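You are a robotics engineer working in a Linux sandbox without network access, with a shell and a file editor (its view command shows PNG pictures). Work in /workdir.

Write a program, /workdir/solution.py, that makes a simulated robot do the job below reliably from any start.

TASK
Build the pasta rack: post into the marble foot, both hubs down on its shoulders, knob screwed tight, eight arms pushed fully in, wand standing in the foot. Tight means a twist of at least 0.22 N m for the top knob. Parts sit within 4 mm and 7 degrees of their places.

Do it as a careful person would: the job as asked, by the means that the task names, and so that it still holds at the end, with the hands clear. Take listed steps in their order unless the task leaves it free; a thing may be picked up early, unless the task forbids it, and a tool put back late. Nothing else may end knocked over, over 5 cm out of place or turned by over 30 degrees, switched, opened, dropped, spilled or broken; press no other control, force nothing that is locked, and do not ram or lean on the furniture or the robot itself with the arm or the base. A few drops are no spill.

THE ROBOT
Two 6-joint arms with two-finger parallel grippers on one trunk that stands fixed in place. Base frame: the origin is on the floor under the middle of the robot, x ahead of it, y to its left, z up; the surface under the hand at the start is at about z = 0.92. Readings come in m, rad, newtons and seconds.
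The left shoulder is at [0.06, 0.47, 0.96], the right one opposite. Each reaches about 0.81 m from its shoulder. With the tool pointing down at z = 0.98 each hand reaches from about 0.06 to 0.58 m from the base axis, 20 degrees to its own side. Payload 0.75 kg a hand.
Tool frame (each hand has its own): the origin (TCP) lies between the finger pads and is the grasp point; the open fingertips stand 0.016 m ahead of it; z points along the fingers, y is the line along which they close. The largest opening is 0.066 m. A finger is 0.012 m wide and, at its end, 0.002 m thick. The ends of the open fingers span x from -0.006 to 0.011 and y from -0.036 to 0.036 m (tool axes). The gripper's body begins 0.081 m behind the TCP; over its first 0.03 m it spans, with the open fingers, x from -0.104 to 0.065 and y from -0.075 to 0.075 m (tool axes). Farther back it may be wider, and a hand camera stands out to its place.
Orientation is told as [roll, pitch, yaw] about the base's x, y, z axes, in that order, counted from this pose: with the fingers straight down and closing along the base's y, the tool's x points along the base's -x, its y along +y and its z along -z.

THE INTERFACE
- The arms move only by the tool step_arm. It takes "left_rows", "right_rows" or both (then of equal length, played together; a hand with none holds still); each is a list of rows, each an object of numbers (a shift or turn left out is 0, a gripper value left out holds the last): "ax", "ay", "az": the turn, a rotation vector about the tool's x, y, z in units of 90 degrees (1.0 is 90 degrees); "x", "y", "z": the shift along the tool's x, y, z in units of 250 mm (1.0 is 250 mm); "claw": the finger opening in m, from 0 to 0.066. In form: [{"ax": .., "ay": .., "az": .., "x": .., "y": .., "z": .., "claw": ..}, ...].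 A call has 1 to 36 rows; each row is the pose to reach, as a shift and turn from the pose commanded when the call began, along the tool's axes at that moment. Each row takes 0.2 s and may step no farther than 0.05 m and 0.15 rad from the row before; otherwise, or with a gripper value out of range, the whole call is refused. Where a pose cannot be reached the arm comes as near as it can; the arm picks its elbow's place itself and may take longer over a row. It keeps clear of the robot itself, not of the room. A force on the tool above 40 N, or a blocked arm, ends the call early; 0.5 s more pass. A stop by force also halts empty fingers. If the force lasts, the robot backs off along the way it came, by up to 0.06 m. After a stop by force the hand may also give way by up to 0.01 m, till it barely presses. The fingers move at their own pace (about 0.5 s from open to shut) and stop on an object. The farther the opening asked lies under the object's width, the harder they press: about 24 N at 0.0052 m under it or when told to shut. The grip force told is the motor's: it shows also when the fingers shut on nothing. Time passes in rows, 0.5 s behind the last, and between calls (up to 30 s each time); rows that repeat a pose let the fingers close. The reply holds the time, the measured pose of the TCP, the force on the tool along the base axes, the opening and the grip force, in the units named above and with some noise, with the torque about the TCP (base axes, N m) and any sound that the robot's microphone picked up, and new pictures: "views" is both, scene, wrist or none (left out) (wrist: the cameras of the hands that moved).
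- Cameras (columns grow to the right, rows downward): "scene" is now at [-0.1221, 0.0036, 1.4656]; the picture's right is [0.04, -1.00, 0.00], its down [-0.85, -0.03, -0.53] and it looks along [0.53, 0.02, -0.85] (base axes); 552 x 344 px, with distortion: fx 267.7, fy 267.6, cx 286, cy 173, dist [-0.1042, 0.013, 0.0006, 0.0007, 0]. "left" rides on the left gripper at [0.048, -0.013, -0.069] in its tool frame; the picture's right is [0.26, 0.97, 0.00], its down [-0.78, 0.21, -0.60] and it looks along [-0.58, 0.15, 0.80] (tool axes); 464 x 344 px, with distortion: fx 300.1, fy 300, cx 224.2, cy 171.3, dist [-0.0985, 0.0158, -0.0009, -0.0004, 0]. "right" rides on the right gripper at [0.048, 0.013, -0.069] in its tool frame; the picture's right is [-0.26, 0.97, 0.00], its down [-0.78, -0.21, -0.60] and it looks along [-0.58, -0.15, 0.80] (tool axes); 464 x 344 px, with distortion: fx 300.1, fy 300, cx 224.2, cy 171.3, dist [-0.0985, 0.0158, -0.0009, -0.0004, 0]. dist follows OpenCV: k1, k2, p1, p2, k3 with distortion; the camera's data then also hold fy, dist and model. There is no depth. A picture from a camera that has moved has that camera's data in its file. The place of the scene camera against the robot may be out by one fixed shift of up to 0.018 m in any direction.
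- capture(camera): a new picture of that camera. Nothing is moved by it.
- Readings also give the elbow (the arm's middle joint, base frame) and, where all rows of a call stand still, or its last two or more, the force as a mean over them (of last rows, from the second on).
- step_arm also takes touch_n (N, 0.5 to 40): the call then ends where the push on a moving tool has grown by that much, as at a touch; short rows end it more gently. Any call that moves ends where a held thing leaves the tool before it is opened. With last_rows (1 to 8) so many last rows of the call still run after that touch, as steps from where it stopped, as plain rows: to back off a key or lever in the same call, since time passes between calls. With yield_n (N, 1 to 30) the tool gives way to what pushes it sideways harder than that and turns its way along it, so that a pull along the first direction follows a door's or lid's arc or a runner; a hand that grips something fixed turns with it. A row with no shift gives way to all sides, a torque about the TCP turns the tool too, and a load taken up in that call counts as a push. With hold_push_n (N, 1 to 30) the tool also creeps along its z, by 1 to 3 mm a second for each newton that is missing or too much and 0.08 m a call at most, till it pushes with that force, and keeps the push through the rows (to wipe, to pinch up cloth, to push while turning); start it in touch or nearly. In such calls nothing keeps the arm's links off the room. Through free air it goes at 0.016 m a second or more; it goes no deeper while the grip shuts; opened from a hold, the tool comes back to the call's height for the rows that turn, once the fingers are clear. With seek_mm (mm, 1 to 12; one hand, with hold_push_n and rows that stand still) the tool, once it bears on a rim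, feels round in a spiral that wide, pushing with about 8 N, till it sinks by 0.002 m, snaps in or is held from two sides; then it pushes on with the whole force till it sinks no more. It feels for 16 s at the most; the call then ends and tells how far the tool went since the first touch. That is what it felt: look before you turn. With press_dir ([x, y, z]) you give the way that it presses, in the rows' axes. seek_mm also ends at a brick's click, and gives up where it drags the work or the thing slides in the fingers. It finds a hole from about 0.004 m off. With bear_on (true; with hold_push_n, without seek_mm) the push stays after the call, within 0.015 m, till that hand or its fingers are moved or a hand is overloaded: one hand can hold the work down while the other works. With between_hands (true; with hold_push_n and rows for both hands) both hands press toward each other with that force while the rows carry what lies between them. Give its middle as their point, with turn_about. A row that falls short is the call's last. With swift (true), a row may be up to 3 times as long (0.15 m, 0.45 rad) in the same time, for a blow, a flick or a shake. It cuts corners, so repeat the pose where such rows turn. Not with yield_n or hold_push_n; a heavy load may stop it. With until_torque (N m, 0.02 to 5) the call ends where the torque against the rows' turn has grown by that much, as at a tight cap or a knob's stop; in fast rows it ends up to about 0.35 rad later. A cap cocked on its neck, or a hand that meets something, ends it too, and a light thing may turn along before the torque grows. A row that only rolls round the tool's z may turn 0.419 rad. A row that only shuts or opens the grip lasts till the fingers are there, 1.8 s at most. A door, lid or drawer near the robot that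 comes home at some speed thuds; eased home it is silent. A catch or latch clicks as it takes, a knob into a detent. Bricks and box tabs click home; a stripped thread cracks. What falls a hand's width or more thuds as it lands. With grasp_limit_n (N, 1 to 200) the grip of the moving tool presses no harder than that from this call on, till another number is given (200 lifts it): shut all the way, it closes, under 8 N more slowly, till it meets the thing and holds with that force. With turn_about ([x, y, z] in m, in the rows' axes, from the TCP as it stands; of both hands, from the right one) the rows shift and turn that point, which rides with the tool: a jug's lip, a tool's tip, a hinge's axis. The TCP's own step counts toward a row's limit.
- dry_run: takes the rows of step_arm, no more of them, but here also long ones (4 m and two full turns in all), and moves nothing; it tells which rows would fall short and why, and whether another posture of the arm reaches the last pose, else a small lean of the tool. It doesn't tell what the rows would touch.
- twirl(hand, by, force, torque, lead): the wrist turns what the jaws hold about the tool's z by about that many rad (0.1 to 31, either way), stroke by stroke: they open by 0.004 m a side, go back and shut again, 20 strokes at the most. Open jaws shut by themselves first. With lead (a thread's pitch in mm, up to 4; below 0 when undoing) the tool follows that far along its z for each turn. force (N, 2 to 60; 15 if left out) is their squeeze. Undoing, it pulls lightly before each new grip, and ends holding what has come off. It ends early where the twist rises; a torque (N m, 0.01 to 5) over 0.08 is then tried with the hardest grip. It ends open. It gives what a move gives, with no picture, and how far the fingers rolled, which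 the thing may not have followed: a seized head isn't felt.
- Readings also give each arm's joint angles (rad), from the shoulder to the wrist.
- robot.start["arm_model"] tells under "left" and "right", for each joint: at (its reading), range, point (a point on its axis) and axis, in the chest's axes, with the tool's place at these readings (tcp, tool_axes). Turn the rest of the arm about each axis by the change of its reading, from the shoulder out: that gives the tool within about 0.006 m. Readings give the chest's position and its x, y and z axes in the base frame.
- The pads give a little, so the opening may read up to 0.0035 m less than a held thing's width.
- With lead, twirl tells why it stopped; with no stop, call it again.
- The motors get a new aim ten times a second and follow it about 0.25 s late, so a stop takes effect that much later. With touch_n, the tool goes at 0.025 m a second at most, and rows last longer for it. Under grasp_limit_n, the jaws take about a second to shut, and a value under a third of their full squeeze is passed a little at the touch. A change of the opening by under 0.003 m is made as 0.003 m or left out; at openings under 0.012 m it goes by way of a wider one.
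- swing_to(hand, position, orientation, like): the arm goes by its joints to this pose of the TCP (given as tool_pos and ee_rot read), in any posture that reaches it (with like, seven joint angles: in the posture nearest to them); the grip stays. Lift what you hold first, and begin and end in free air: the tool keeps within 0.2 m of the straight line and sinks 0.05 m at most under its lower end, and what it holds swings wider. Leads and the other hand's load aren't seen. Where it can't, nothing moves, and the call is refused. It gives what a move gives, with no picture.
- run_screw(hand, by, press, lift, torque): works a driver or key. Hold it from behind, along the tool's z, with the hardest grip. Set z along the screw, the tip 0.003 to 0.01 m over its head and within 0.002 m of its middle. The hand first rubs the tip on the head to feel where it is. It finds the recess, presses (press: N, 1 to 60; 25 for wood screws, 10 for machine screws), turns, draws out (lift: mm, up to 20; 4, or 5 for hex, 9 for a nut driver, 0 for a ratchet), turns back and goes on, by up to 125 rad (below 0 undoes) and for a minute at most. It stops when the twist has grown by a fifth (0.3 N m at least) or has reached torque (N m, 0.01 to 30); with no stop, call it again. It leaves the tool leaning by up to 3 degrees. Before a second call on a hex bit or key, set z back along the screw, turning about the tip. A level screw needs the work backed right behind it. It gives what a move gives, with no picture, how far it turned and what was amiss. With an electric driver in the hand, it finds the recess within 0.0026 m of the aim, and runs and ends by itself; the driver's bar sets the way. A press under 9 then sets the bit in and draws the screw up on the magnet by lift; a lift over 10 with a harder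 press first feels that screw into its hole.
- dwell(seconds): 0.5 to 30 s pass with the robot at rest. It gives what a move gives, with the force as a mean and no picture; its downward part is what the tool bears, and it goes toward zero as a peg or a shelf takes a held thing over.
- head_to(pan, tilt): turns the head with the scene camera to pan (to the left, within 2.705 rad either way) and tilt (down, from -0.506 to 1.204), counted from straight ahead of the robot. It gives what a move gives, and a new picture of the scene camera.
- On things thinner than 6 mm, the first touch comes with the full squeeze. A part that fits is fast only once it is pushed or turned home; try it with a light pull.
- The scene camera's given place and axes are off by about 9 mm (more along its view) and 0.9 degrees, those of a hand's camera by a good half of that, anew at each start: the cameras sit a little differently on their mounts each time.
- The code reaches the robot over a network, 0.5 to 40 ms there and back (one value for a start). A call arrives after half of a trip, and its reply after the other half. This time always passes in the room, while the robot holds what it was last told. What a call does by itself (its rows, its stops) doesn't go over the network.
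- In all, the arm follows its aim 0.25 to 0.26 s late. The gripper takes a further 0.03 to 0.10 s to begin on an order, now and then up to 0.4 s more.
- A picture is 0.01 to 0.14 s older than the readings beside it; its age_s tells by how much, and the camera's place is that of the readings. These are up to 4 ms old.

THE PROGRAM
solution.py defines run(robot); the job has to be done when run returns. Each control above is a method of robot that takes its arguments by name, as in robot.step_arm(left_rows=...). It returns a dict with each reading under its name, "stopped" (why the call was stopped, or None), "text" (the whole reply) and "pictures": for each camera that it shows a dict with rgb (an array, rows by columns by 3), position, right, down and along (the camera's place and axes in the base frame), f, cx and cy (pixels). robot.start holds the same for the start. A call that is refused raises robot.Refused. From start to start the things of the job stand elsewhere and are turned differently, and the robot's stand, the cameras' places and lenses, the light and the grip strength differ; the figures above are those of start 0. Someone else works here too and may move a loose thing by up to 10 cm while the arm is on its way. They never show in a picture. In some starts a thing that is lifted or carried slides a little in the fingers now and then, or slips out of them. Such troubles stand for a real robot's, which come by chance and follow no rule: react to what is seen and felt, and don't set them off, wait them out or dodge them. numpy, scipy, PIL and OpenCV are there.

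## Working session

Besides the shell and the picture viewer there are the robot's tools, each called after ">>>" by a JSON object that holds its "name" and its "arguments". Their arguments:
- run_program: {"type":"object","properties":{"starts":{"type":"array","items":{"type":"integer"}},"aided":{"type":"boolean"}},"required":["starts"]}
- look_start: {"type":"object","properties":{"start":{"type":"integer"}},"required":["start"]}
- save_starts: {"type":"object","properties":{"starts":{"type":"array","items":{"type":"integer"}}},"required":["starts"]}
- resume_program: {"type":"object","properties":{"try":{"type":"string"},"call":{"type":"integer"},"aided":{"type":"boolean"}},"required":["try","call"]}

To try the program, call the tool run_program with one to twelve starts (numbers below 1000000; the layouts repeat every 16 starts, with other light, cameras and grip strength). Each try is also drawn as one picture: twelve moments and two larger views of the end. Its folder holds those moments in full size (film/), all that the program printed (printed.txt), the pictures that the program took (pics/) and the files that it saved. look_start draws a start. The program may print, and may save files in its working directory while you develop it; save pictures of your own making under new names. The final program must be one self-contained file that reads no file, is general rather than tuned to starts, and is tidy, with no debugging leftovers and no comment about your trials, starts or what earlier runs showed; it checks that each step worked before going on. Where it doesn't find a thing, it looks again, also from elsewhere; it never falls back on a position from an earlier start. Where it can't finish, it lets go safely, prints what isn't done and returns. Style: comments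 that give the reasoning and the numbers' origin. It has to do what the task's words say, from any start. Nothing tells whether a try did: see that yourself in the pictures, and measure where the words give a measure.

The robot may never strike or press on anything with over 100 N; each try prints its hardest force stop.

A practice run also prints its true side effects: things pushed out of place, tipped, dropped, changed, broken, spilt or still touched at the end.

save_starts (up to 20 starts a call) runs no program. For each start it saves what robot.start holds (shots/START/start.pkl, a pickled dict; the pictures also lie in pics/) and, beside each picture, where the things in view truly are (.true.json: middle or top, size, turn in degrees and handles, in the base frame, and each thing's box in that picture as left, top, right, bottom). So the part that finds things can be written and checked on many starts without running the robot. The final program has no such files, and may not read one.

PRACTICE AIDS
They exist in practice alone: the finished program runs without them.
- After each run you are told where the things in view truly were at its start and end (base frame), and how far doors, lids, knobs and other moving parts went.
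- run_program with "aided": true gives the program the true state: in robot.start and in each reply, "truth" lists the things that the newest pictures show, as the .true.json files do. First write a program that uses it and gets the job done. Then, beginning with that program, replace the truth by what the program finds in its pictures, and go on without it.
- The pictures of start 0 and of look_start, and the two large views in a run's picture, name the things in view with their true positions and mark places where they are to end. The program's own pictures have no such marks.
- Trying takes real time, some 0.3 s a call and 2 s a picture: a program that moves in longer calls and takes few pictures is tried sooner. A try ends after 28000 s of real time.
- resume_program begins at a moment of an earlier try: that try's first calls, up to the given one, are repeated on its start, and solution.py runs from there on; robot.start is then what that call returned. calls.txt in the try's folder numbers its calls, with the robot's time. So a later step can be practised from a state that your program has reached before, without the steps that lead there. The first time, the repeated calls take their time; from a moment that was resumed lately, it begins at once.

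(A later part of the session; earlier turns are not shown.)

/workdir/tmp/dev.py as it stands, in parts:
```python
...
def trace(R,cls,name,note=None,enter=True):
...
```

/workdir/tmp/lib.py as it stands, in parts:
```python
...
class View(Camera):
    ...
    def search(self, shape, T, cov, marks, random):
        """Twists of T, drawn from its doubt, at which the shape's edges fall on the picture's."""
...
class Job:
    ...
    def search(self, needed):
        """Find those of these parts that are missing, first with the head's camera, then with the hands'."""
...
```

```bash
cd /workdir; f() { grep -v "fingers:\| look \|creep\|line_up\|height_in" runs/024_start$1/trace.txt | awk -v a=$2 -v b=$3 '$1>=a && $1<=b' | grep -v "fetch !!\|fit !!\|take !!" | cut -c1-${4:-150}; }; n=$(grep "held thing left" runs/024_start50/trace.txt | head -1 | awk '{print $1}'); f 50 $((n-22)) $((n+45)); echo; n=$(grep "held thing left" runs/024_start47/trace.txt | head -1 | awk '{print $1}'); f 47 $((n-40)) $((n+60))
```

```text
 678  1210s   94c   push_home -> None err [-0.8 -0.1 -3.1  0.3 -0.3 -0.3] F[-4.  3. -1.]
 685  1224s   96c     watch left rod 1 dark hub [0.49 0.01 1.23] 0.7m -> [dark hub rod 1] 1.30
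 685  1224s   96c   sits rod 1 -> True [ 2.2  0.   0.7  0.2  2.1 -0. ]
 687  1228s   96c fit rod 2 @pale hub:80
 687  1228s   99c     take rod 2 <right w10 g8 s2.4>
 696  1250s  100c       grasp right rod 2 <right w10 g8 s2.4> -> None w7.3 f33
 697  1252s  101c     hand_over rod 2 [ 1.26  0.55  1.46 -2.28  1.02  0.47] <left w10 g15 s2.6>
 698  1260s  101c       REPLY clock: 1259.7 | left_tool_pos: [0.4729, 0.0826, 1.2476] | left_ee_rot: [-1.019, -1.349, -0.153] | left_wrist_force: [0.1
 698  1260s  101c     hand_over !! the right arm was stopped: stopped in row 27 (right hand): the held thing left the tool; the commanded pose is now 
 698  1260s  101c PRINT Setback: the right arm was stopped: stopped in row 27 (right hand): the held thing left the tool; the commanded pose is now th
 705  1275s  102c find scene rod 2 True -> True [ 0.3  -0.17  0.93] z[ 0.34 -0.94 -0.  ] | rod 2 off [-8 -7  1]
 707  1283s  104c find right rod 2 True -> True [ 0.3  -0.17  0.93] z[ 0.33 -0.94 -0.  ] | rod 2 off [-6 -7  0]
 707  1283s  104c fit rod 2 @pale hub:80
 707  1283s  104c     take rod 2 <right w10 g25 s3.2>
 716  1296s  105c       grasp right rod 2 <right w10 g25 s3.2> -> None w9.6 f33
 717  1298s  105c     hand_over rod 2 [ 1.3   0.5   1.45 -1.88  1.08 -1.57] <left w10 g40 s2.3>
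 730  1324s  106c       grasp left rod 2 <left w10 g40 s2.3> -> None w9.2 f33
 732  1328s  106c   fetch rod 2 @pale hub:80 -> <left w9 g0 s2.3> 
 732  1328s  106c   stage 
 739  1350s  108c     watch right rod 2 pale hub [0.43 0.01 1.16] 0.9m -> [pale hub rod 2] 0.83
 739  1350s  108c   stage -> None err [ 3.5 -2.7 37.6  2.8  0.2  0.6] F[-3.  1.  0.]
 739  1350s  108c   enter 19.3m

1432  2581s  257c     find scene rest False -> True [ 0.36 -0.23  0.92] z[-0.  0.  1.] | rest off [ 103 -109 -276]
1432  2581s  257c   stage !! the rest has been moved
1432  2581s  257c PRINT Setback: the rest has been moved.
1433  2583s  257c fit rod 3 @dark hub:-146
1433  2583s  257c   fetch rod 3 @dark hub:-146 -> <right w8 g0 s2.3> 
1433  2583s  257c   stage 
1442  2610s  262c         find_in_hand rod 3 -> False [0. 0. 0. 0. 0. 0.]
1444  2616s  265c         find_in_hand rod 3 -> False [0. 0. 0. 0. 0. 0.]
1446  2621s  266c     watch left rod 3 dark hub [ 0.36 -0.02  1.23] 0.9m -> [dark hub rod 3] 7.38
1446  2621s  266c   stage -> None err [-3.7  6.3 47.2  9.7  8.  -0.6] F[ 2. -4. -1.]
1446  2621s  266c   enter 19.3m
1463  2672s  278c         find_in_hand rod 3 -> False [0. 0. 0. 0. 0. 0.]
1465  2676s  280c     watch left rod 3 dark hub [ 0.37 -0.02  1.23] 0.7m -> [dark hub rod 3] 2.56
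1465  2676s  280c   enter !! the rod 3 has turned in the fingers
1465  2676s  280c PRINT Setback: the right arm cannot go straight to its goal.
1466  2678s  280c fit rod 3 @dark hub:-141
1466  2678s  281c     hand_over rod 3 [ 0.31  0.16  2.13 -1.56 -1.45 -0.05] <left w10 g26 s2.9>
1471  2701s  281c       REPLY clock: 2700.8 | left_tool_pos: [0.2591, -0.1591, 1.0807] | left_ee_rot: [1.136, -0.536, -1.998] | left_wrist_force: [0.0
1471  2701s  281c     hand_over !! the left arm was stopped: stopped in row 4 (right hand): the held thing left the tool; the commanded pose is now th
1471  2701s  281c PRINT Setback: the left arm was stopped: stopped in row 4 (right hand): the held thing left the tool; the commanded pose is now the 
1479  2726s  283c find scene rod 3 True -> True [ 0.4  -0.29  0.93] z[-0.91  0.41  0.  ] | rod 3 off [ 0  7 -1]
1481  2732s  287c find right rod 3 True -> True [ 0.4  -0.29  0.93] z[ 0.91 -0.4  -0.  ] | rod 3 off [0 7 0]
1481  2732s  287c fit rod 3 @dark hub:-141
1481  2732s  288c     take rod 3 <right w10 g24 s3.5>
1494  2757s  288c       grasp right rod 3 <right w10 g24 s3.5> -> None w9.7 f24
1495  2759s  289c     hand_over rod 3 [ 0.39  0.04  2.13 -1.91 -1.41 -1.8 ] <left w10 g49 s2.7>
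1510  2795s  290c       grasp left rod 3 <left w10 g49 s2.7> -> None w7.9 f24
1512  2798s  290c   fetch rod 3 @dark hub:-141 -> <left w8 g0 s2.1> 
1512  2798s  290c   stage 
1521  2831s  294c     watch right rod 3 dark hub [ 0.38 -0.03  1.23] 0.9m -> [dark hub rod 3] 0.73
1521  2831s  294c   stage -> None err [ 1.3  8.4 27.1  5.4 -4.1 -0.4] F[-1.  4. -1.]
1521  2831s  294c   enter 19.3m
```

```bash
cd /workdir; python3 - <<'EOF'
import re,glob,collections,numpy as np
D=collections.defaultdict(list)
for f in glob.glob('runs/02[234]_start*/trace.txt'):
    for l in open(f):
        m=re.search(r'grasp (\w+) rod \d <\w+ w10 g(\d+) s\S+> -> None w(\S+) f(\d+)',l)
        if m:
            g=int(m[2])
            if g<50: D[((30,45,60,75,90)[g//2%5],g%2,(-52,-18,0,18,52)[g//10])].append(float(m[3]))
for k in sorted(D): print(k,len(D[k]),np.round(np.percentile(D[k],[0,25,50,75,100]),1))
EOF
```

```text
(30, 0, 0) 1 [9.5 9.5 9.5 9.5 9.5]
(30, 0, 18) 1 [9.4 9.4 9.4 9.4 9.4]
(30, 0, 52) 3 [9.2 9.4 9.5 9.5 9.5]
(45, 0, -18) 3 [9.3 9.4 9.5 9.6 9.6]
(45, 0, 0) 2 [9.5 9.5 9.5 9.5 9.5]
(45, 0, 18) 1 [9.6 9.6 9.6 9.6 9.6]
(45, 1, 52) 1 [9.7 9.7 9.7 9.7 9.7]
(60, 0, -52) 3 [6.6 7.  7.5 8.5 9.5]
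(60, 0, -18) 6 [8.  9.2 9.4 9.5 9.6]
(60, 0, 0) 6 [9.4 9.5 9.6 9.7 9.8]
(60, 0, 18) 1 [9.6 9.6 9.6 9.6 9.6]
(60, 0, 52) 3 [5.7 7.6 9.5 9.6 9.6]
(60, 1, -18) 7 [9.  9.2 9.3 9.4 9.6]
(60, 1, 0) 2 [9.6 9.6 9.6 9.6 9.6]
(60, 1, 18) 1 [8.7 8.7 8.7 8.7 8.7]
(60, 1, 52) 1 [9.2 9.2 9.2 9.2 9.2]
(75, 0, -18) 5 [9.2 9.2 9.3 9.5 9.5]
(75, 0, 0) 2 [9.2 9.3 9.4 9.6 9.7]
(75, 0, 18) 1 [9.2 9.2 9.2 9.2 9.2]
(75, 1, -18) 4 [9.1 9.2 9.4 9.5 9.5]
(75, 1, 0) 1 [9.4 9.4 9.4 9.4 9.4]
(75, 1, 52) 1 [7.3 7.3 7.3 7.3 7.3]
(90, 0, -52) 55 [6.7 7.3 7.6 7.8 9.8]
(90, 0, -18) 5 [8.8 9.1 9.1 9.4 9.7]
(90, 0, 0) 39 [6.8 7.4 7.7 9.4 9.8]
(90, 0, 18) 46 [6.8 7.2 7.6 9.1 9.6]
(90, 1, -18) 52 [7.  7.4 7.8 9.1 9.6]
(90, 1, 0) 24 [7.1 7.5 7.8 9.4 9.8]
(90, 1, 18) 12 [7.5 7.9 8.7 9.2 9.7]
(90, 1, 52) 43 [6.5 7.2 7.6 7.8 9.6]
```

```bash
cd /workdir && wc -l src/*.py && cat src/g_finding.py
```

```text
   109 src/a_math.py
   180 src/b_shapes.py
   193 src/c_belief.py
   132 src/d_space.py
   125 src/e_motion.py
   363 src/f_vision.py
   156 src/g_finding.py
   162 src/h_parts.py
   440 src/i_hands.py
   131 src/j_fitting.py
   100 src/k_screwing.py
   280 src/l_job.py
  2371 total
# ---------------------------------------------------------------------------------------------
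# Finding. Colour proposes places on the table; the fit of the edges decides between them.
# ---------------------------------------------------------------------------------------------

def ramp(value, low, high):
    return np.clip((value - low) / (high - low), 0, 1)


class Plan:
    """A picture as a map of the table, in cells of 3 mm, as far as the arms reach."""
    CELL = 3 * MM
    GRID = np.stack(np.meshgrid(np.arange(0.2, 0.71, CELL), np.arange(-0.72, 0.72, CELL), indexing='ij'), -1)

    def __init__(self, view):
        self.view = view
        uv, shown = self.pixels(TABLE)
        logs = np.log(view.image + 8)
        near = shown & (self.GRID[..., 0] > 0.26) & (self.GRID[..., 0] < 0.55) & (abs(self.GRID[..., 1]) < 0.55)
        table = cv2.remap(logs, uv, None, cv2.INTER_LINEAR)[near if near.any() else shown]
        # Told as ratios to the orange table's, colours hardly change with exposure and colour cast.
        red, green, blue = np.moveaxis(logs - np.median(table, 0), -1, 0)
        self.stuffs = {'marble': ramp(blue - red, 0.35, 0.6) * ramp(green, 0.0, 0.3),
                       'pale': ramp(1.2 * green - red, 0.07, 0.2) * ramp(green, -0.1, 0.2),
                       'dark': (ramp(red + 0.45 * blue - 1.6 * green, 0.06, 0.17)
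                                * ramp(blue - red, 0.55, 0.35) * ramp(red - green, 0.55, 0.4)),
                       'red': ramp(red - green, 0.25, 0.45)}

    def pixels(self, height):
        X = carry(inverse(self.view.pose), np.dstack([self.GRID, np.full(self.GRID.shape[:2], height)]))
        uv = self.view.project(X)
        return uv.astype(np.float32), (X[..., 2] > 0.02) & (abs(X[..., :2]).max(-1) < 1.5 * X[..., 2]) & self.view.shows(uv)

    def outline(self, solids):
        """The pixels that these (shape, pose) cover."""
        mask = np.zeros(self.view.free.shape, np.uint8)
        for shape, T in solids:
            for corners in shape.corners(inverse(self.view.pose) @ T):
                if (corners[:, 2] > 0.02).all():
                    cv2.fillConvexPoly(mask, cv2.convexHull(np.round(self.view.project(corners) * 8).astype(np.int32)), 1, shift=3)
        return mask

    def unexplained(self, stuff, members):
        others = [(shape, T) for owner, shape, T in self.view.solids if owner not in members and getattr(owner, 'stuff', 1)]
        return self.stuffs[stuff] * (1 - cv2.dilate(self.outline(others), np.ones((3, 3))))

    def spots(self, members, count):
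        """The likeliest shifts and turns on the table for these things together: {thing: its
        pose about the origin}. Each is scored by its colour within its outline, less that round it."""
        corners = {thing: thing.shape.corners(T) for thing, T in members.items()}
        points = np.vstack([c.reshape(-1, 3) for c in corners.values()])
        low, high, radius = points[:, 2].min(), points[:, 2].max(), norm(points[:, :2]).max()
        uv, shown = self.pixels((low + high) / 2)
        maps = {stuff: cv2.remap(self.unexplained(stuff, members).astype(np.float32), uv, None, cv2.INTER_LINEAR) * shown
                for stuff in {thing.stuff for thing in members}}
        gap = int(0.4 * (high - low) / self.CELL)       # seen at a slant, its sides stand out by about this
        half = int(radius / self.CELL) + gap + 4
        best, yaws = np.full(shown.shape, -1.0), np.zeros(shown.shape)
        for yaw in np.arange(0, 2 * np.pi, 6 * MM / radius):
            score = 0
            for stuff, map_ in maps.items():
                inside = np.zeros((2 * half + 1,) * 2, np.uint8)
                for box in (box for thing in members if thing.stuff == stuff for box in corners[thing]):
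                    cells = carry(turn('z', yaw), box)[:, 1::-1] / self.CELL + half
                    cv2.fillConvexPoly(inside, cv2.convexHull(np.round(cells * 8).astype(np.int32)), 1, shift=3)
                near, far = (cv2.dilate(inside, np.ones((3, 3)), iterations=n).astype(np.float32) for n in (gap, gap + 3))
                kernel = inside / inside.sum() - (far - near) / (far - near).sum()
                score = score + cv2.filter2D(map_, -1, kernel.astype(np.float32), borderType=cv2.BORDER_REPLICATE) / len(maps)
            yaws[score > best], best = yaw, np.maximum(best, score)
        found = []
        best[(self.GRID[..., 0] < 0.23) | (self.GRID[..., 0] > 0.68)] = -1
        while len(found) < count and best.max() > 0.12:
            cell = np.unravel_index(best.argmax(), best.shape)
            found.append((best[cell], pose(np.r_[self.GRID[cell], 0]) @ turn('z', yaws[cell])))
            best[norm(self.GRID - self.GRID[cell]) < 0.025] = -1
        return found

    def contrast(self, thing, T):
        """The same score in the picture itself, for a pose that has been fitted."""
        inside = self.outline([(thing.shape, T)])
        around = cv2.dilate(inside, np.ones((9, 9))) - cv2.dilate(inside, np.ones((3, 3)))
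        stuff = self.unexplained(thing.stuff, [thing])
        return np.sum(stuff * inside) / max(inside.sum(), 1) - np.sum(stuff * around) / max(around.sum(), 1)

    def propped(self, part, T):
        """The ways in which a part that shows at T may lie: (its pose, by how many mm that may be askew)."""
        ways, sight = [(T, 0)], self.view.pose[:3, 3] - carry(T, part.middle)
        for owner, shape, support in self.view.solids:
            if getattr(owner, 'name', '') in ('foot', 'rest') and owner is not part:
                if gaps_between(boxes_of(part.shape, T[None]), boxes_of(shape, support))[0] < 0.02:
                    top = shape.corners(support)[..., 2].max() - TABLE
                    ways += [(shifted(T, sight / sight[2] * share * top), askew) for share, askew in ((0.5, 10), (1, 4))]
        return ways

    def darkness(self, point):
        """How dark a spot is against the 9 mm round it, from 0 to 1."""
        ring = point + 0.011 * spins(8)[:, :3, 0]
        uv = self.view.project(carry(inverse(self.view.pose), np.vstack([point + 0.002 * spins(8)[:, :3, 0], ring])))
        grey = cv2.remap(self.view.image, uv[None].astype(np.float32), None, cv2.INTER_LINEAR)[0].sum(1)
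        return 1 - grey[:8].mean() / np.median(grey[8:]) if self.view.shows(uv).all() else 0.0


def find_in_hand(eyes, view, part):
    """Search for a held part that has swung far about the line between the pads, or slid along them."""
    take_back, arm, local, found = eyes.remember(), part.parent, part.local(), []
    for angle in np.arange(-105, 106, 15) * DEG:
        part.clasp(arm, turn('y', angle) @ local)
        fit = eyes.match(view, part, 5)[0]
        if fit and fit.quality > eyes.GOOD + 4 / fit.count:
            found.append((fit.merit - 2 * abs(angle), twisted(part.local(), fit.twist)))
    if found:
        part.clasp(arm, max(found, key=lambda f: f[0])[1])
        part.loosen(3)
        if eyes.measure(view, part):
            return True
    take_back()
    return False


def find(eyes, view, part, fallen=False):
    """Search the table for a part, with what it carries; if it isn't there, nothing is changed.
    One that may have fallen can lie on any side, and be propped up on the foot or the rest."""
    take_back, was = eyes.remember(), part.pose() if part.known else None
    part.sought = True
    view.pose, view.solids = eyes.viewpoint(view.eye)[0], eyes.solids(view.eye)
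    plan, found = Plan(view), []
    load = [other for other in eyes.things if other.parent is part]
    for resting in part.restings[:None if fallen else 1]:
        members = {part: resting} if part.stuff else {other: resting @ other.local() for other in load}
        for score, spot in plan.spots(members, 5) if members else []:
            if not part.stuff:
                found.append((score + 0.7, spot @ resting, 0))
                continue
            for T in spot @ spins(2) @ resting:
                for T, askew in plan.propped(part, T) if fallen else [(T, 0)]:
                    part.lay(T, 6, askew)
                    fit = eyes.match(view, part, guessed=part)[0]
                    if fit and fit.quality > eyes.GOOD:
                        contrast = plan.contrast(part, twisted(T, fit.twist))
                        found.append((fit.quality - 2 / fit.count + 0.5 * contrast - 0.004 * (fit.surprise + askew), T, askew))
    for score, T, askew in sorted(found, key=lambda f: -f[0]):
        part.lay(T, 6 if part.stuff else 3, askew)
        if score < 0.75 or not any(eyes.measure(view, member, guessed=part) for member in members):
            continue
        if part.name != 'foot':
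            return True
        # Only the wand's hole tells the foot's corners apart. It is dark by 0.4, a vein by 0.1.
        # A foot that was known before has turned by less than 45 degrees since.
        turns = part.pose() @ spins(4)
        signs = np.array([plan.darkness(carry(T, np.array([*WAND_HOLE, FOOT_TOP]) * MM)) for T in turns])
        if load:
            signs = turns[:, :3, 0] @ was[:3, 0]
        part.lay(turns[signs.argmax()], 2)
        if signs.max() > 0.22 and eyes.measure(view, part, guessed=part):
            return True
    take_back()
    return False
```

```bash
cd /workdir && cat src/h_parts.py src/i_hands.py
```

```text
# ---------------------------------------------------------------------------------------------
# The parts: how each lies, how it can be gripped, which of its poses look alike, where it belongs.
# ---------------------------------------------------------------------------------------------

# Tool poses in the part's frame, what each costs, the part's width there, the opening to come with,
# and by how much the fingers then feel on till something stops them.
Grips = namedtuple('Grips', 'poses costs width opening press', defaults=[0.0])
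# A part goes in along its seat's -z, its mouth first. Gates: how far above the seat it meets a hole.
Seat = namedtuple('Seat', 'parent local gates mouth')
FLIP = turn('x', np.pi)


def grips(width, opening, choices):
    """Choices: (a point between the pads in mm, how far that is ahead of the TCP, the fingers'
    direction, the line of closing, the cost). Each is taken with the hand either way round."""
    poses = [pose(np.array(point) * MM - ahead * MM * unit(along), axes_along(along, way * np.cross(closing, along)))
             for point, ahead, along, closing, _ in choices for way in (1, -1)]
    return Grips(np.array(poses), np.repeat([choice[-1] for choice in choices], 2), width * MM, opening * MM)


def by_the_tips(grips_, press=0):
    """The same grips with the middle of the fingertips, which is 4.5 mm off the tool's axis, on their points."""
    return grips_._replace(poses=grips_.poses @ pose((-4.5 * MM, 0, 0)), press=press * MM)


def slanted(degrees):
    """A direction in the x-z plane that is this far from straight down."""
    return np.array([np.sin(degrees * DEG), 0, -np.cos(degrees * DEG)])


class Part(Thing):
    def __init__(self, belief, name, shape, stuff, tilts, alike=spins(1), grips_=(), middle=0):
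        """Tilts: the angles (degrees) from upright at which it can lie, the usual one first."""
        super().__init__(belief, name, shape)
        self.stuff, self.alike, self.grips, self.middle = stuff, alike, grips_, middle * MM * UP
        lying = [turn('y', tilt * DEG) @ pose(-self.middle) for tilt in tilts]
        self.restings = [shifted(T, (TABLE - shape.corners(T)[..., 2].min()) * UP) for T in lying]
        self.home = False       # whether it was seen to be fully in its seat

    def centre(self):
        return carry(self.pose(), self.middle)

    def offset(self):
        """Its pose against its seat, as a twist."""
        return twist_between(self.seat.local, self.local())

    def lay(self, T, knocks, askew=0):
        """Note that it lies at T, where it can only shift and turn level. Askew: by how many mm it
        may be propped up on something."""
        level, size = pose(self.middle, T[:3, :3].T), max(self.shape.halves.max(), 0.02)
        play = spread((1, 1, 0.002), (0.002, 0.002, 0.06 / size))
        propped = spread((0, 0, askew), (0.04 * askew / size, 0.04 * askew / size, 0))
        self.put(None, T, norm(np.c_[play * knocks, propped, spread(0.15, 0.1)]), play, level)
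        self.home = False

    def lodge(self, seat, height, doubt):
        """Note that it is in a seat, this far short of home. It can rock about the hole's rim."""
        rim = pose(seat.mouth + min(seat.gates[-1], TENON * MM) * UP)
        self.put(seat.parent, seat.local @ pose(height * UP), spread((0.4, 0.4, doubt / MM), 1.5 + 0.25 * doubt / MM),
                 spread((0.1, 0.1, 0.1), (0.5, 0.5, 0.5)), rim)
        self.seat, self.home = seat, False

    def clasp(self, arm, local):
        """Note that it is held. The pads centre and square it; it can still slide along them and swing between them."""
        self.put(arm, local, spread((0.7, 0.2, 0.7), (0.5, 1.2, 0.5)), spread((1, 0.1, 1), (0.25, 2, 0.25)), inverse(local))
        self.home = False

    def drop(self):
        """Note that it has fallen out of a hand; it is first looked for right below."""
        self.lay(shifted(self.restings[0], self.centre() * [1, 1, 0]), 1)
        self.sought = True


def make_post(belief):
    # It balances 140 mm above the tenon's end.
    choices = [((-2, 0, z), 4, slanted(a), (0, 1, 0), abs(z - 130) / 150) for z in (105, 130, 155) for a in range(45, 136, 15)]
    return Part(belief, 'post', post_shape(), 'pale', [90], spins(4), [grips(26, 44, choices)], 164)


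def make_hub(belief, stuff, hole, keep_off):
    """Lying flat, it can only be taken across its sides, with 1 mm to spare for each finger. But the
    post's top is too far away for fingers that point down, so it goes on held by its rim, keep_off
    mm clear of its middle."""
    sides = [((x, 0, 4), 3, slanted(a), (0, 1, 0), 1 + a / 150) for x in (-14, 0) for a in (0, 15, 30, 45)]
    rims = [(-(keep_off + more) * turn('z', a * DEG)[:3, 0], 16, turn('z', a * DEG)[:3, 0], UP, abs(a) / 300)
            for a, more in ((0, 0), (20, 3), (-20, 3), (45, 6))]
    return Part(belief, stuff + ' hub', hub_shape(hole), stuff, [0, 90], np.concatenate([spins(4), spins(4) @ FLIP]),
                [grips(HUB, 66, sides), grips(HUB_TOP, 42, rims)])


def make_knob(belief):
    """The post's top is mostly only reached with fingers 65 degrees or more from straight down, at which
    the hand would hit the table. So it is first stood on the foot, which takes 45 degrees."""
    choices = [((0, 0, 27), 4, slanted(a), (0, 1, 0), max(45 - a, 0) / 40) for a in (0, 15, 30, 45, 58, 66, 74, 81, 90)]
    choices += [((0, 0, 25), 8, slanted(a), (0, 1, 0), 0.5) for a in (135, 160, 180)]      # if it stands on its head
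    return Part(belief, 'knob', knob_shape(), 'dark', [0, 73, 180], spins(24), [grips(32, 50, choices)], 19)


# A stick on the bare table leaves no room for such grips. The fingertips stop 2 mm short of its
# middle and then go on till they bear on the table.
FINGERTIPS = by_the_tips(grips(10, 22, [((0, 0, z), 18, slanted(a), (0, 1, 0), abs(z) / 150 + abs(90 - a) / 100)
                                        for z in (-50, -25, 0, 25, 45) for a in (50, 70, 90, 110, 130)]), 10)


def make_rod(belief, name):
    choices = [((0, 0, z), 5, slanted(a), (0, 1, 0), 0) for z in (-52, -18, 0, 18, 52) for a in (30, 45, 60, 75, 90)]
    return Part(belief, name, rod_shape(), 'pale', [90], np.concatenate([spins(16), spins(16) @ FLIP]),
                [grips(10, 22, choices), FINGERTIPS])


def pokes(side):
    """Where the shut fingertips, their edge upright, just touch a seated rod from this side (its y).
    The farther out, the more level and the more square to it, the better."""
    choices = []
    for z, inward, pitch in product((5, 30, 55), range(-45, 61, 15), range(-45, 46, 15)):
        along = carry(turn('z', pitch * DEG) @ turn('x', side * inward * DEG), (0, -side, 0))
        reach = (5.5 + 2 * abs(np.sin(inward * DEG))) / np.cos(inward * DEG)
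        choices.append(((0, 0, z), 16 + reach, along, np.cross(along, (1, 0, 0)), (55 - z) / 60 + abs(pitch) / 60 + abs(inward) / 120))
    return by_the_tips(grips(0, 30, choices))


def make_wand(belief):
    choices = [((0, 0, z), 5, slanted(a), (0, 1, 0), 0) for z in (-45, -10, 8, 26) for a in range(45, 136, 15)]
    return Part(belief, 'wand', wand_shape(), 'red', [90], spins(16), [grips(10, 22, choices), FINGERTIPS])


class Kit:
    """All the parts. The task's "arms" are called rods here, to tell them from the robot's."""

    def __init__(self, belief):
        self.foot = Part(belief, 'foot', foot_shape(), 'marble', [0])
        self.rest = Part(belief, 'rest', rest_shape(), None, [0])
        self.post, self.knob, self.wand = make_post(belief), make_knob(belief), make_wand(belief)
        self.pale, self.dark = make_hub(belief, 'pale', 21, 17), make_hub(belief, 'dark', 14.2, 14)
        self.rods = [make_rod(belief, f'rod {k + 1}') for k in range(8)]
        self.parts = [self.foot, self.post, self.rest, self.wand, *self.rods, self.pale, self.dark, self.knob]
        # Nine notches, 33 mm apart; the wand lies in the last, by its shaft.
        self.notches = pose([(0, 33 * (4 - k) * MM, 20.7 * MM) for k in range(9)]) @ turn('y', np.pi / 2)
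        for part, notch in zip(self.rods + [self.wand], self.notches):
            part.put(self.rest, notch @ pose(-8 * MM * UP * (part is self.wand)), spread((0.3, 0.4, 1.5), 0.3), spread((0.2, 0.3, 1), 0.2))

        def at(x, y, z):
            return pose(np.array([x, y, z]) * MM)
        under_hub, sunk = -HUB_TOP / 2 * MM * UP, 28
        self.seats = {
            self.post: Seat(self.foot, at(0, 0, FOOT_TOP - TENON), [TENON * MM], np.zeros(3)),
            self.pale: Seat(self.post, at(0, 0, SHOULDERS[0] + HUB_TOP / 2),
                            [(z - SHOULDERS[0]) * MM for z in (STUD_TIP, POST_TOP, SHOULDERS[1])], under_hub),
            self.dark: Seat(self.post, at(0, 0, SHOULDERS[1] + HUB_TOP / 2) @ turn('z', 45 * DEG),
                            [(z - SHOULDERS[1]) * MM for z in (STUD_TIP, POST_TOP)], under_hub),
            self.knob: Seat(self.post, at(0, 0, SHOULDERS[1] + HUB_TOP + THREAD), [7 * MM], np.zeros(3)),
            self.wand: Seat(self.foot, at(*WAND_HOLE, FOOT_TOP - sunk + WAND / 2), [sunk * MM], -WAND / 2 * MM * UP)}
        self.holes = [Seat(hub, T @ at((HUB + ROD) / 2 - 19.3, 0, 0) @ turn('y', np.pi / 2), [19.3 * MM], -ROD / 2 * MM * UP)
                      for hub in (self.pale, self.dark) for T in spins(4)]

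    def perches(self, part):
        """Where a part can be gripped from lower down than on the table: (on what, its poses there)."""
        if part is self.knob and self.foot.known:
            return self.foot, self.foot.pose() @ spins(24) @ pose((0.055, 0, FOOT_TOP * MM))
        if part in self.rods + [self.wand] and self.rest.known:
            return self.rest, self.rest.pose() @ np.concatenate([self.notches, self.notches @ FLIP]) @ pose(-8 * MM * UP * (part is self.wand))
        return None, np.zeros((0, 4, 4))
# ---------------------------------------------------------------------------------------------
# Handling: going places, watching, picking up, handing over and putting in.
# ---------------------------------------------------------------------------------------------

Choice = namedtuple('Choice', 'score arm grips grip tool q placed', defaults=[None])
HOME = np.array([-0.1, -0.6, 1.75, 0.0, 1.7, 0.0])      # folded over the arm's own side of the table
BACK = pose((0, 0, -0.05))      # from where the fingers go in, and to where they draw back
LIFT = 0.065 * UP
HAND_OVER_COST, PUT_DOWN_COST = 0.7, 2.0      # against scores of 1 (barely) to 3 (with ease)


class Lost(Stuck):
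    def __init__(self, thing):
        super().__init__(f'the {thing.name} is not where it was')
        self.thing = thing


class Hands:
    def __init__(self, robot):
        self.robot, self.random, self.belief = robot, np.random.default_rng(0), Belief()
        self.arms = [Arm(self.belief, 'left'), Arm(self.belief, 'right')]
        self.motion = Motion(robot, self.arms)
        self.kit = Kit(self.belief)
        self.things = self.kit.parts
        self.eyes = Eyes(robot, self.belief, self.arms, self.things, self.random)
        self.headroom = 0.09        # kept free over the whole table, for what isn't known of it
        self.kept_free = []         # boxes that one arm is about to pass through while the other watches
        self.whim = 0.0             # chance in the choice of grips, so that a new try isn't the same

    def other(self, arm):
        return self.arms[arm is self.arms[0]]

    def held(self, arm):
        return [thing for thing in self.things if thing.parent is arm]

    # ----- going places -----

    def space(self, arm, width=None, loads=None, touched=(), without=(), alone=False, high=False):
        """What is in an arm's way. Alone: as if the other arm had made room; high: with headroom."""
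        mate = self.other(arm)
        obstacles = [boxes_of(WORKTOP, pose(high * self.headroom * UP)), boxes_of(ROOM, np.eye(4)), *self.kept_free]
        if not any(thing.pose()[0, 3] > 0.5 and thing.parent is None for thing in touched):
            obstacles.append(boxes_of(BACK_ROW, np.eye(4)))
        obstacles += [boxes_of(thing.shape, thing.pose()) for thing in self.things
                      if thing.known and thing not in (*touched, *without) and thing.parent not in (arm, alone and mate)]
        obstacles.append(boxes_of(PLINTH, mate.shoulder) if alone else arm_boxes(mate, mate.q, mate.width))
        if loads is None:
            loads = [(thing.shape, thing.local()) for thing in self.held(arm)]
        return Space(arm, obstacles, arm.width if width is None else width, loads,
                     [boxes_of(thing.shape, thing.pose()) for thing in touched])

    def make_room(self, arm, postures, width=None, loads=None):
        """Send the other arm home if it is near any of these postures."""
        near, free = (self.space(arm, width, loads, alone=alone) for alone in (False, True))
        mate = self.other(arm)
        near.obstacles = arm_boxes(mate, mate.q, mate.width)
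        if (near.gaps(postures) < np.clip(free.gaps(postures), 0.025, 0.03)).any():
            self.go(mate, HOME, shoo=False)

    def go(self, arm, q, width=None, shoo=True):
        """Go to a posture by a free way; the fingers take their new width on it."""
        self.back_off(arm, 0.5 * MM)
        widest = max(arm.width, width or 0)
        ends = np.array([arm.q, q])
        high = (self.space(arm, widest, high=True).gaps(ends) >= np.minimum(self.space(arm, widest).gaps(ends), 3 * MM)).all()
        for margin in (0.022, 0.012, 0.006):
            way = self.space(arm, widest, high=high and margin > 0.02).route(arm.q, q, margin, self.random)
            if way:
                arm.claw = width or arm.claw
                return self.motion.travel(arm, way)
            if shoo:
                self.go(self.other(arm), HOME, shoo=False)
        raise Stuck(f'no free way for the {arm.name} arm')

    def back_off(self, arm, room):
        """If the hand has less room than this, go 50 mm the straight way that frees it best."""
        space, tool = self.space(arm), arm.pose()
        if space.gaps(arm.q)[0] < room:
            ways = np.vstack([-tool[:3, 2], UP, unit(self.random.normal(size=(40, 3)))])
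            q = arm.solve_near(shifted(tool, ways[:, None] * np.linspace(0.01, 0.05, 5)[:, None]), arm.q)
            reached = np.isfinite(q).all((1, 2))
            if reached.any():
                gaps = space.gaps(q[reached].reshape(-1, 6)).reshape(-1, 5)
                merit = np.minimum(gaps, 5 * MM).sum(1) + 0.3 * gaps[:, -1] - 0.02 * ways[reached] @ tool[:3, 2]
                self.motion.follow(arm, q[reached][merit.argmax()], learn=0)

    def rate(self, arm, stations, fine=3):
        """Score tool poses. Each station is (its n tool poses, the space there); the arm has to go
        through all in one posture. Gives the indices that work, their first postures and scores."""
        q = arm.solve(stations[0][0]).reshape(-1, 6)
        index = np.arange(len(q)) // 2
        first, ease = q, arm.ease(q)
< truncated lines 255-337 >
...se)
                if self.eyes.look(eye, [part], 9):
                    return

    def viewpoints(self, arm, point, distances, count=100):
        """Free postures whose camera has the point in the clear part of its picture."""
        n = 3000
        out = unit(self.random.normal(size=(n, 3)) + 0.5 * UP)
        cameras = pose(point + self.random.uniform(*distances, (n, 1)) * out, axes_along(-out, self.random.normal(size=(n, 3))))
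        q = arm.solve(cameras @ turn('x', -self.random.uniform(0.05, 0.3, n)) @ inverse(arm.lens())).reshape(-1, 6)
        q = q[arm.ease(q) > 0]
        q = q[np.argsort(abs(q - arm.q) @ SWEEP * self.random.uniform(0, 1, len(q)))][:8 * count]
        return q[self.space(arm, WIDE_OPEN, high=True).gaps(q) > 0.018][:count] if len(q) else q

    def glance(self):
        """Ask the head's camera whether something has been moved. An arm may hide a part from it,
        so only a part that shows elsewhere counts. Nothing else is learnt from so far away."""
        eyes = self.eyes
        view = eyes.capture(eyes.head)
        for part in self.things:
            members = [part] if part.stuff else [other for other in self.things if other.parent is part]
            fits = [eyes.match(view, member, 1)[0] for member in members if part.known and part.parent is None]
            if any(fits) and np.mean([fit.quality for fit in fits if fit]) < eyes.GOOD:
                take_back, before = eyes.remember(), part.centre()
                if find(eyes, view, part) and 8 * MM < norm(part.centre() - before) < 0.15:
                    raise Stuck(f'the {part.name} has been moved')
                take_back()

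    # ----- gripping -----

    def grasp(self, arm, part, choice):
        """Shut the fingers on a part, and see by their width that they have it."""
        self.motion.fingers(arm, 0.0, 5)
        if abs(arm.width + 1.5 * MM - choice.grips.width) > 3 * MM:
            self.let_go(arm)
            raise Lost(part)
        arm.held_width = arm.width
        nominal = inverse(choice.tool) @ choice.placed
        slip = twist_between(np.eye(4), inverse(arm.pose()) @ part.pose() @ inverse(nominal)) * [1, 0, 1, 0, 1, 0]
        part.clasp(arm, twisted(np.eye(4), slip) @ nominal)

    def close_in(self, arm, part, choice):
        """From its stand-off, bring the open fingers round a part, as that is seen on the way."""
        arm.claw = arm.opening = choice.grips.opening
        grip = inverse(choice.placed) @ choice.tool
        snug = choice.grips.opening - choice.grips.width < 4 * MM
        for attempt in range(4):
            # Just short of where the fingertips come level with the part.
            short = pose((0, 0, -self.clearance(part, grip, choice.grips)))
            self.motion.glide(arm, part.pose() @ grip @ short)
            if snug or attempt:
                self.sighted(arm, part)
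            self.motion.settle(arm, part.pose() @ grip @ short, 0.4 * MM if snug else 1.2 * MM, tries=7)
            # In two halves, so that a fingertip that lands on the part doesn't press hard.
            goal = part.pose() @ grip
            if all(self.reaches(arm, T) for T in (goal @ pose(short[:3, 3] / 2), goal)):
                self.motion.settle(arm, goal, 1.2 * MM, tries=2)
                if choice.grips.press:
                    self.motion.glide(arm, goal @ pose(choice.grips.press * UP), 0.003, hold=1, learn=0)
                return self.grasp(arm, part, choice._replace(placed=part.pose(), tool=goal))
            self.motion.glide(arm, part.pose() @ grip @ short @ pose((0, 0, -0.005)), learn=0)
            part.loosen(2)
        raise Lost(part)

    def reaches(self, arm, goal):
        self.motion.glide(arm, goal, 0.005, hold=1, learn=0)
        return self.motion.miss(arm, goal) < 3.5 * MM

    @staticmethod
    def clearance(part, grip, grips_):
        backs = np.arange(0.01, 0.05, 0.002)
        fingers = hand_boxes(grip @ pose(-backs[:, None] * UP), grips_.width - 4 * MM)[1]
        return backs[min((gaps_between(fingers, boxes_of(part.shape, np.eye(4))) < 2 * MM).sum(), len(backs) - 1)]

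    def sighted(self, arm, part):
        """See that a part is where the hand was sent, and that it lies still."""
        planned = part.pose() @ pose(part.middle)
        for _ in range(3):
            before = part.centre()
            if not self.eyes.look(arm, [part], 9):
                raise Lost(part)
            change = twist_between(planned, part.pose() @ pose(part.middle))
            if norm(change[:3]) > 0.018 or norm(change[3:]) > 15 * DEG:
                raise Stuck(f'the {part.name} has moved')
            if norm(part.centre() - before) < 5 * MM:
                break

    def widest(self, arm, tool, like, opening):
        """The opening to wait with before a grip. Wide open fingers leave their camera the best view."""
        postures = np.array([like] + [self.posture(arm, tool @ T, like) for T in (BACK, pose((0, 0, -0.035)))])
        return WIDE_OPEN if self.space(arm, WIDE_OPEN).gaps(postures).min() > 0.005 else opening

    def approach(self, part, choice):
        """Bring the open hand before a part, and see from there where exactly that is."""
        arm = choice.arm
        self.make_room(arm, np.array([choice.q, self.posture(arm, choice.tool, choice.q)]), WIDE_OPEN)
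        self.go(arm, choice.q, self.widest(arm, choice.tool, choice.q, choice.grips.opening))
        self.glance()
        self.motion.glide(arm, choice.tool @ BACK, 0.02)
        self.sighted(arm, part)

    def take(self, part, choice):
        """Grip a part where it is."""
        placed = part.pose()
        self.approach(part, choice)
        self.close_in(choice.arm, part, choice._replace(placed=placed))

    def pick(self, part, choice):
        self.take(part, choice)
        self.motion.glide(choice.arm, shifted(choice.arm.pose(), LIFT))
        self.check_held(choice.arm, part)

    def holds(self, arm):
        """Whether the fingers are still as far apart as the part kept them."""
        if arm.aim is None:
            self.motion.fingers(arm, arm.claw)      # a stop may have halted them
        return arm.width > arm.held_width - 3 * MM

    def check_held(self, arm, part):
        if not self.holds(arm):
            raise Stuck(f'the {part.name} has slipped out of the fingers')

    def offers(self, part, local, holding, wishes):
        """The ways in which the other hand gets past the one that holds the part at local with one
        of these grips: (the wish, the taker's pose in the giver's frame, its merit)."""
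        offers = []
        giver = joined([boxes for T, width in ((np.eye(4), holding.width), (np.eye(4), holding.opening), (BACK, holding.opening))
                        for boxes in hand_boxes(T, width)])
        for wish in wishes:
            tools = local @ part.alike @ wish.grips.poses[wish.grip]
            gap = np.full(len(tools), FAR)
            for T, width in ((np.eye(4), wish.grips.width), (np.eye(4), wish.grips.opening), (BACK, wish.grips.opening)):
                if (gap > 0).any():
                    gap[gap > 0] = np.minimum(gap[gap > 0], gaps_between(joined(hand_boxes(tools[gap > 0] @ T, width)), giver))
            offers += [(wish, T, wish.score + np.sqrt(min(g / 0.012, 1)) - 1) for T, g in zip(tools, gap) if g > 3 * MM]
        return offers

    def meeting(self, part, wishes):
        """Postures for both arms in which the other takes the part with one of the wished grips."""
        giver, taker, local = part.parent, self.other(part.parent), part.local()
        offers = self.offers(part, local, self.actual_grip(part), wishes)
        if not offers:
            return None
        n = 40000
        merit, relative = np.array([o[2] for o in offers]), np.array([o[1] for o in offers])
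        odds = np.exp(3 * (merit - merit.max()))
        which = self.random.choice(len(offers), n, p=odds / odds.sum())
        # Over the table, so that what slips there doesn't fall off it.
        gives = pose(self.random.uniform((0.28, -0.25, 1.0), (0.45, 0.25, 1.2), (n, 3)), Rotation.random(n, self.random).as_matrix())
        takes = gives @ relative[which]
        keep = (gives[:, 1, 2] * giver.side > 0) & (takes[:, 1, 2] * taker.side > 0)
        gives, takes, which = gives[keep], takes[keep], which[keep]
        keep = (giver.ease(giver.solve(gives)).max(1) > 0.15) & (taker.ease(taker.solve(takes)).max(1) > 0.15)
        gives, takes, which = gives[keep][:500], takes[keep][:500], which[keep][:500]
        giving, taking = self.space(giver, alone=True), self.space(taker, WIDE_OPEN, (), alone=True)
        first = self.rate(giver, [(gives, giving), (gives @ BACK, giving)], 0.5)
        second = self.rate(taker, [(takes @ BACK, taking), (takes, taking)], 0.5)
        i, j = np.nonzero(first[0][:, None] == second[0])
        scores = first[2][i] + second[2][j] + merit[which[first[0][i]]]
        for k in np.argsort(-scores)[:30]:
            index, q_give, q_take = first[0][i[k]], first[1][i[k]], second[1][j[k]]
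            q_at = taker.solve_near(takes[index], q_take)
            frames = taker.frames(np.array([q_take, q_at]))
            links_ = joined([boxes_of(UPPER_ARM, frames[1]), boxes_of(FOREARM, frames[2])])
            if gaps_between(links_, arm_boxes(giver, q_give, giver.width)).min() > 0.03:
                return q_give, offers[which[index]][0]._replace(tool=takes[index], q=q_take, placed=gives[index] @ local)
        return None

    def hand_over(self, part, q_give, choice):
        giver, taker = part.parent, choice.arm
        grip = inverse(choice.placed) @ choice.tool
        self.make_room(giver, q_give)
        self.go(giver, q_give)
        self.check_held(giver, part)
        part.loosen(1)
        self.eyes.look(giver, [part], 9)
        q = self.posture(taker, part.pose() @ grip @ BACK, choice.q)
        self.go(taker, q, self.widest(taker, part.pose() @ grip, q, choice.grips.opening), shoo=False)
        self.sighted(taker, part)
        self.close_in(taker, part, choice)
        self.let_go(giver)
        self.check_held(taker, part)

    def posture(self, arm, tool, like):
        q = arm.solve_near(tool, like)
        if np.isnan(q).any():
            raise Stuck(f'out of the {arm.name} arm\'s reach')
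        return q

    def let_go(self, arm):
        self.motion.fingers(arm, arm.opening)
        self.motion.glide(arm, arm.pose() @ BACK, 0.008)

    def actual_grip(self, part):
        arm = part.parent
        return Grips(inverse(part.local())[None], np.zeros(1), arm.width, arm.opening)

    def best_pick(self, part, places):
        """The pick that does best together with what follows it: seating, a hand-over or a new pick."""
        def value(pick):
            return pick.score + max(c.score - PUT_DOWN_COST * (c.arm is not pick.arm or c.grips is not pick.grips or c.grip != pick.grip)
                                    for c in places)
        picks = self.picks(part) or self.picks(part, level=False)
        best = max(picks, key=value, default=None)
        worth = value(best) if best else -np.inf
        for pick in sorted(picks, key=lambda c: -c.score)[:12]:
            wishes = [c for c in places if c.arm is not pick.arm and pick.score + c.score - HAND_OVER_COST > worth][:20]
            for _, _, merit in self.offers(part, inverse(pick.grips.poses[pick.grip]), pick.grips, wishes):
                if pick.score + merit - HAND_OVER_COST > worth:
                    best, worth = pick, pick.score + merit - HAND_OVER_COST
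        return best, worth

    def put_down(self, part, places=()):
        """Lay a part down; if it is still to go to one of these places, where it is best picked for that."""
        arm, local, n = part.parent, part.local(), 300
        spots = pose(self.random.uniform((0.3, -0.5, 0), (0.48, 0.5, 0), (n, 3))) @ turn('z', self.random.uniform(0, 2 * np.pi, n))
        options = []
        # A perch is the best place. Where the fingers reach under a part, it has to drop the last 10 mm;
        # the worst is on its side, for there it may roll.
        ways = [(0.3, 0, *self.kit.perches(part)), (-0.7, 10 * MM, None, spots @ part.restings[0])]
        ways += [(-0.7 * (k > 0), 0, None, spots @ T) for k, T in enumerate(part.restings)]
        for worth, drop, support, lying in ways:
            others = [boxes_of(t.shape, t.pose()) for t in self.things if t.known and t not in (part, support)]
            lying = lying[gaps_between(boxes_of(part.shape, lying), joined(others)) > 0.015]
            lying = self.random.permutation((lying[:, None] @ part.alike).reshape(-1, 4, 4))[:1000]
            tools, space = shifted(lying @ inverse(local), drop * UP), self.space(arm, arm.opening, (), alone=True)
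            index, q, score = self.rate(arm, [(shifted(tools, LIFT), space), (tools, space), (tools @ BACK, space)])
            for k in np.argsort(-score)[:40:8]:
                take_back = self.eyes.remember()
                part.lay(lying[index[k]], 1)
                options.append((score[k] + worth + (self.best_pick(part, places)[1] if places else 0), lying[index[k]], drop, q[k]))
                take_back()
        if not options:
            raise Stuck(f'no place to put the {part.name} down')
        _, T, drop, q = max(options, key=lambda option: option[0])
        tool = shifted(T @ inverse(local), drop * UP)
        self.make_room(arm, np.array([q, self.posture(arm, tool, q)]))
        self.go(arm, q)
        self.check_held(arm, part)
        self.motion.glide(arm, shifted(tool, 8 * MM * UP), hold=1)
        self.motion.glide(arm, shifted(tool, -1.5 * MM * UP), 0.003, hold=1, learn=0)
        part.lay(T, 2)
        self.let_go(arm)

    def fetch(self, part, seat):
        """Get the part into a hand that can put it in its seat. Gives the choice for that."""
        places = sorted((c for arm, grips_ in product(self.arms, part.grips) if not grips_.press
                         for c in self.seat_choices(arm, part, seat, grips_).values()), key=lambda c: -c.score)
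        if not places:
            raise Stuck(f'neither hand reaches the seat of the {part.name}')
        for changes in range(4):
            if part.parent not in self.arms:
                choice, _ = self.best_pick(part, places)
                if not choice:
                    raise Stuck(f'neither hand can take the {part.name}')
                self.pick(part, choice)
            own = self.seat_choices(part.parent, part, seat, self.actual_grip(part)).get(0)
            least = own.score + HAND_OVER_COST + 0.3 + changes if own else -np.inf
            meeting = self.meeting(part, [c for c in places if c.arm is not part.parent and c.score > least][:30])
            if meeting:
                self.hand_over(part, *meeting)
            elif own:
                return own
            else:
                self.put_down(part, places)
        raise Stuck(f'no grip to put the {part.name} in with')
```

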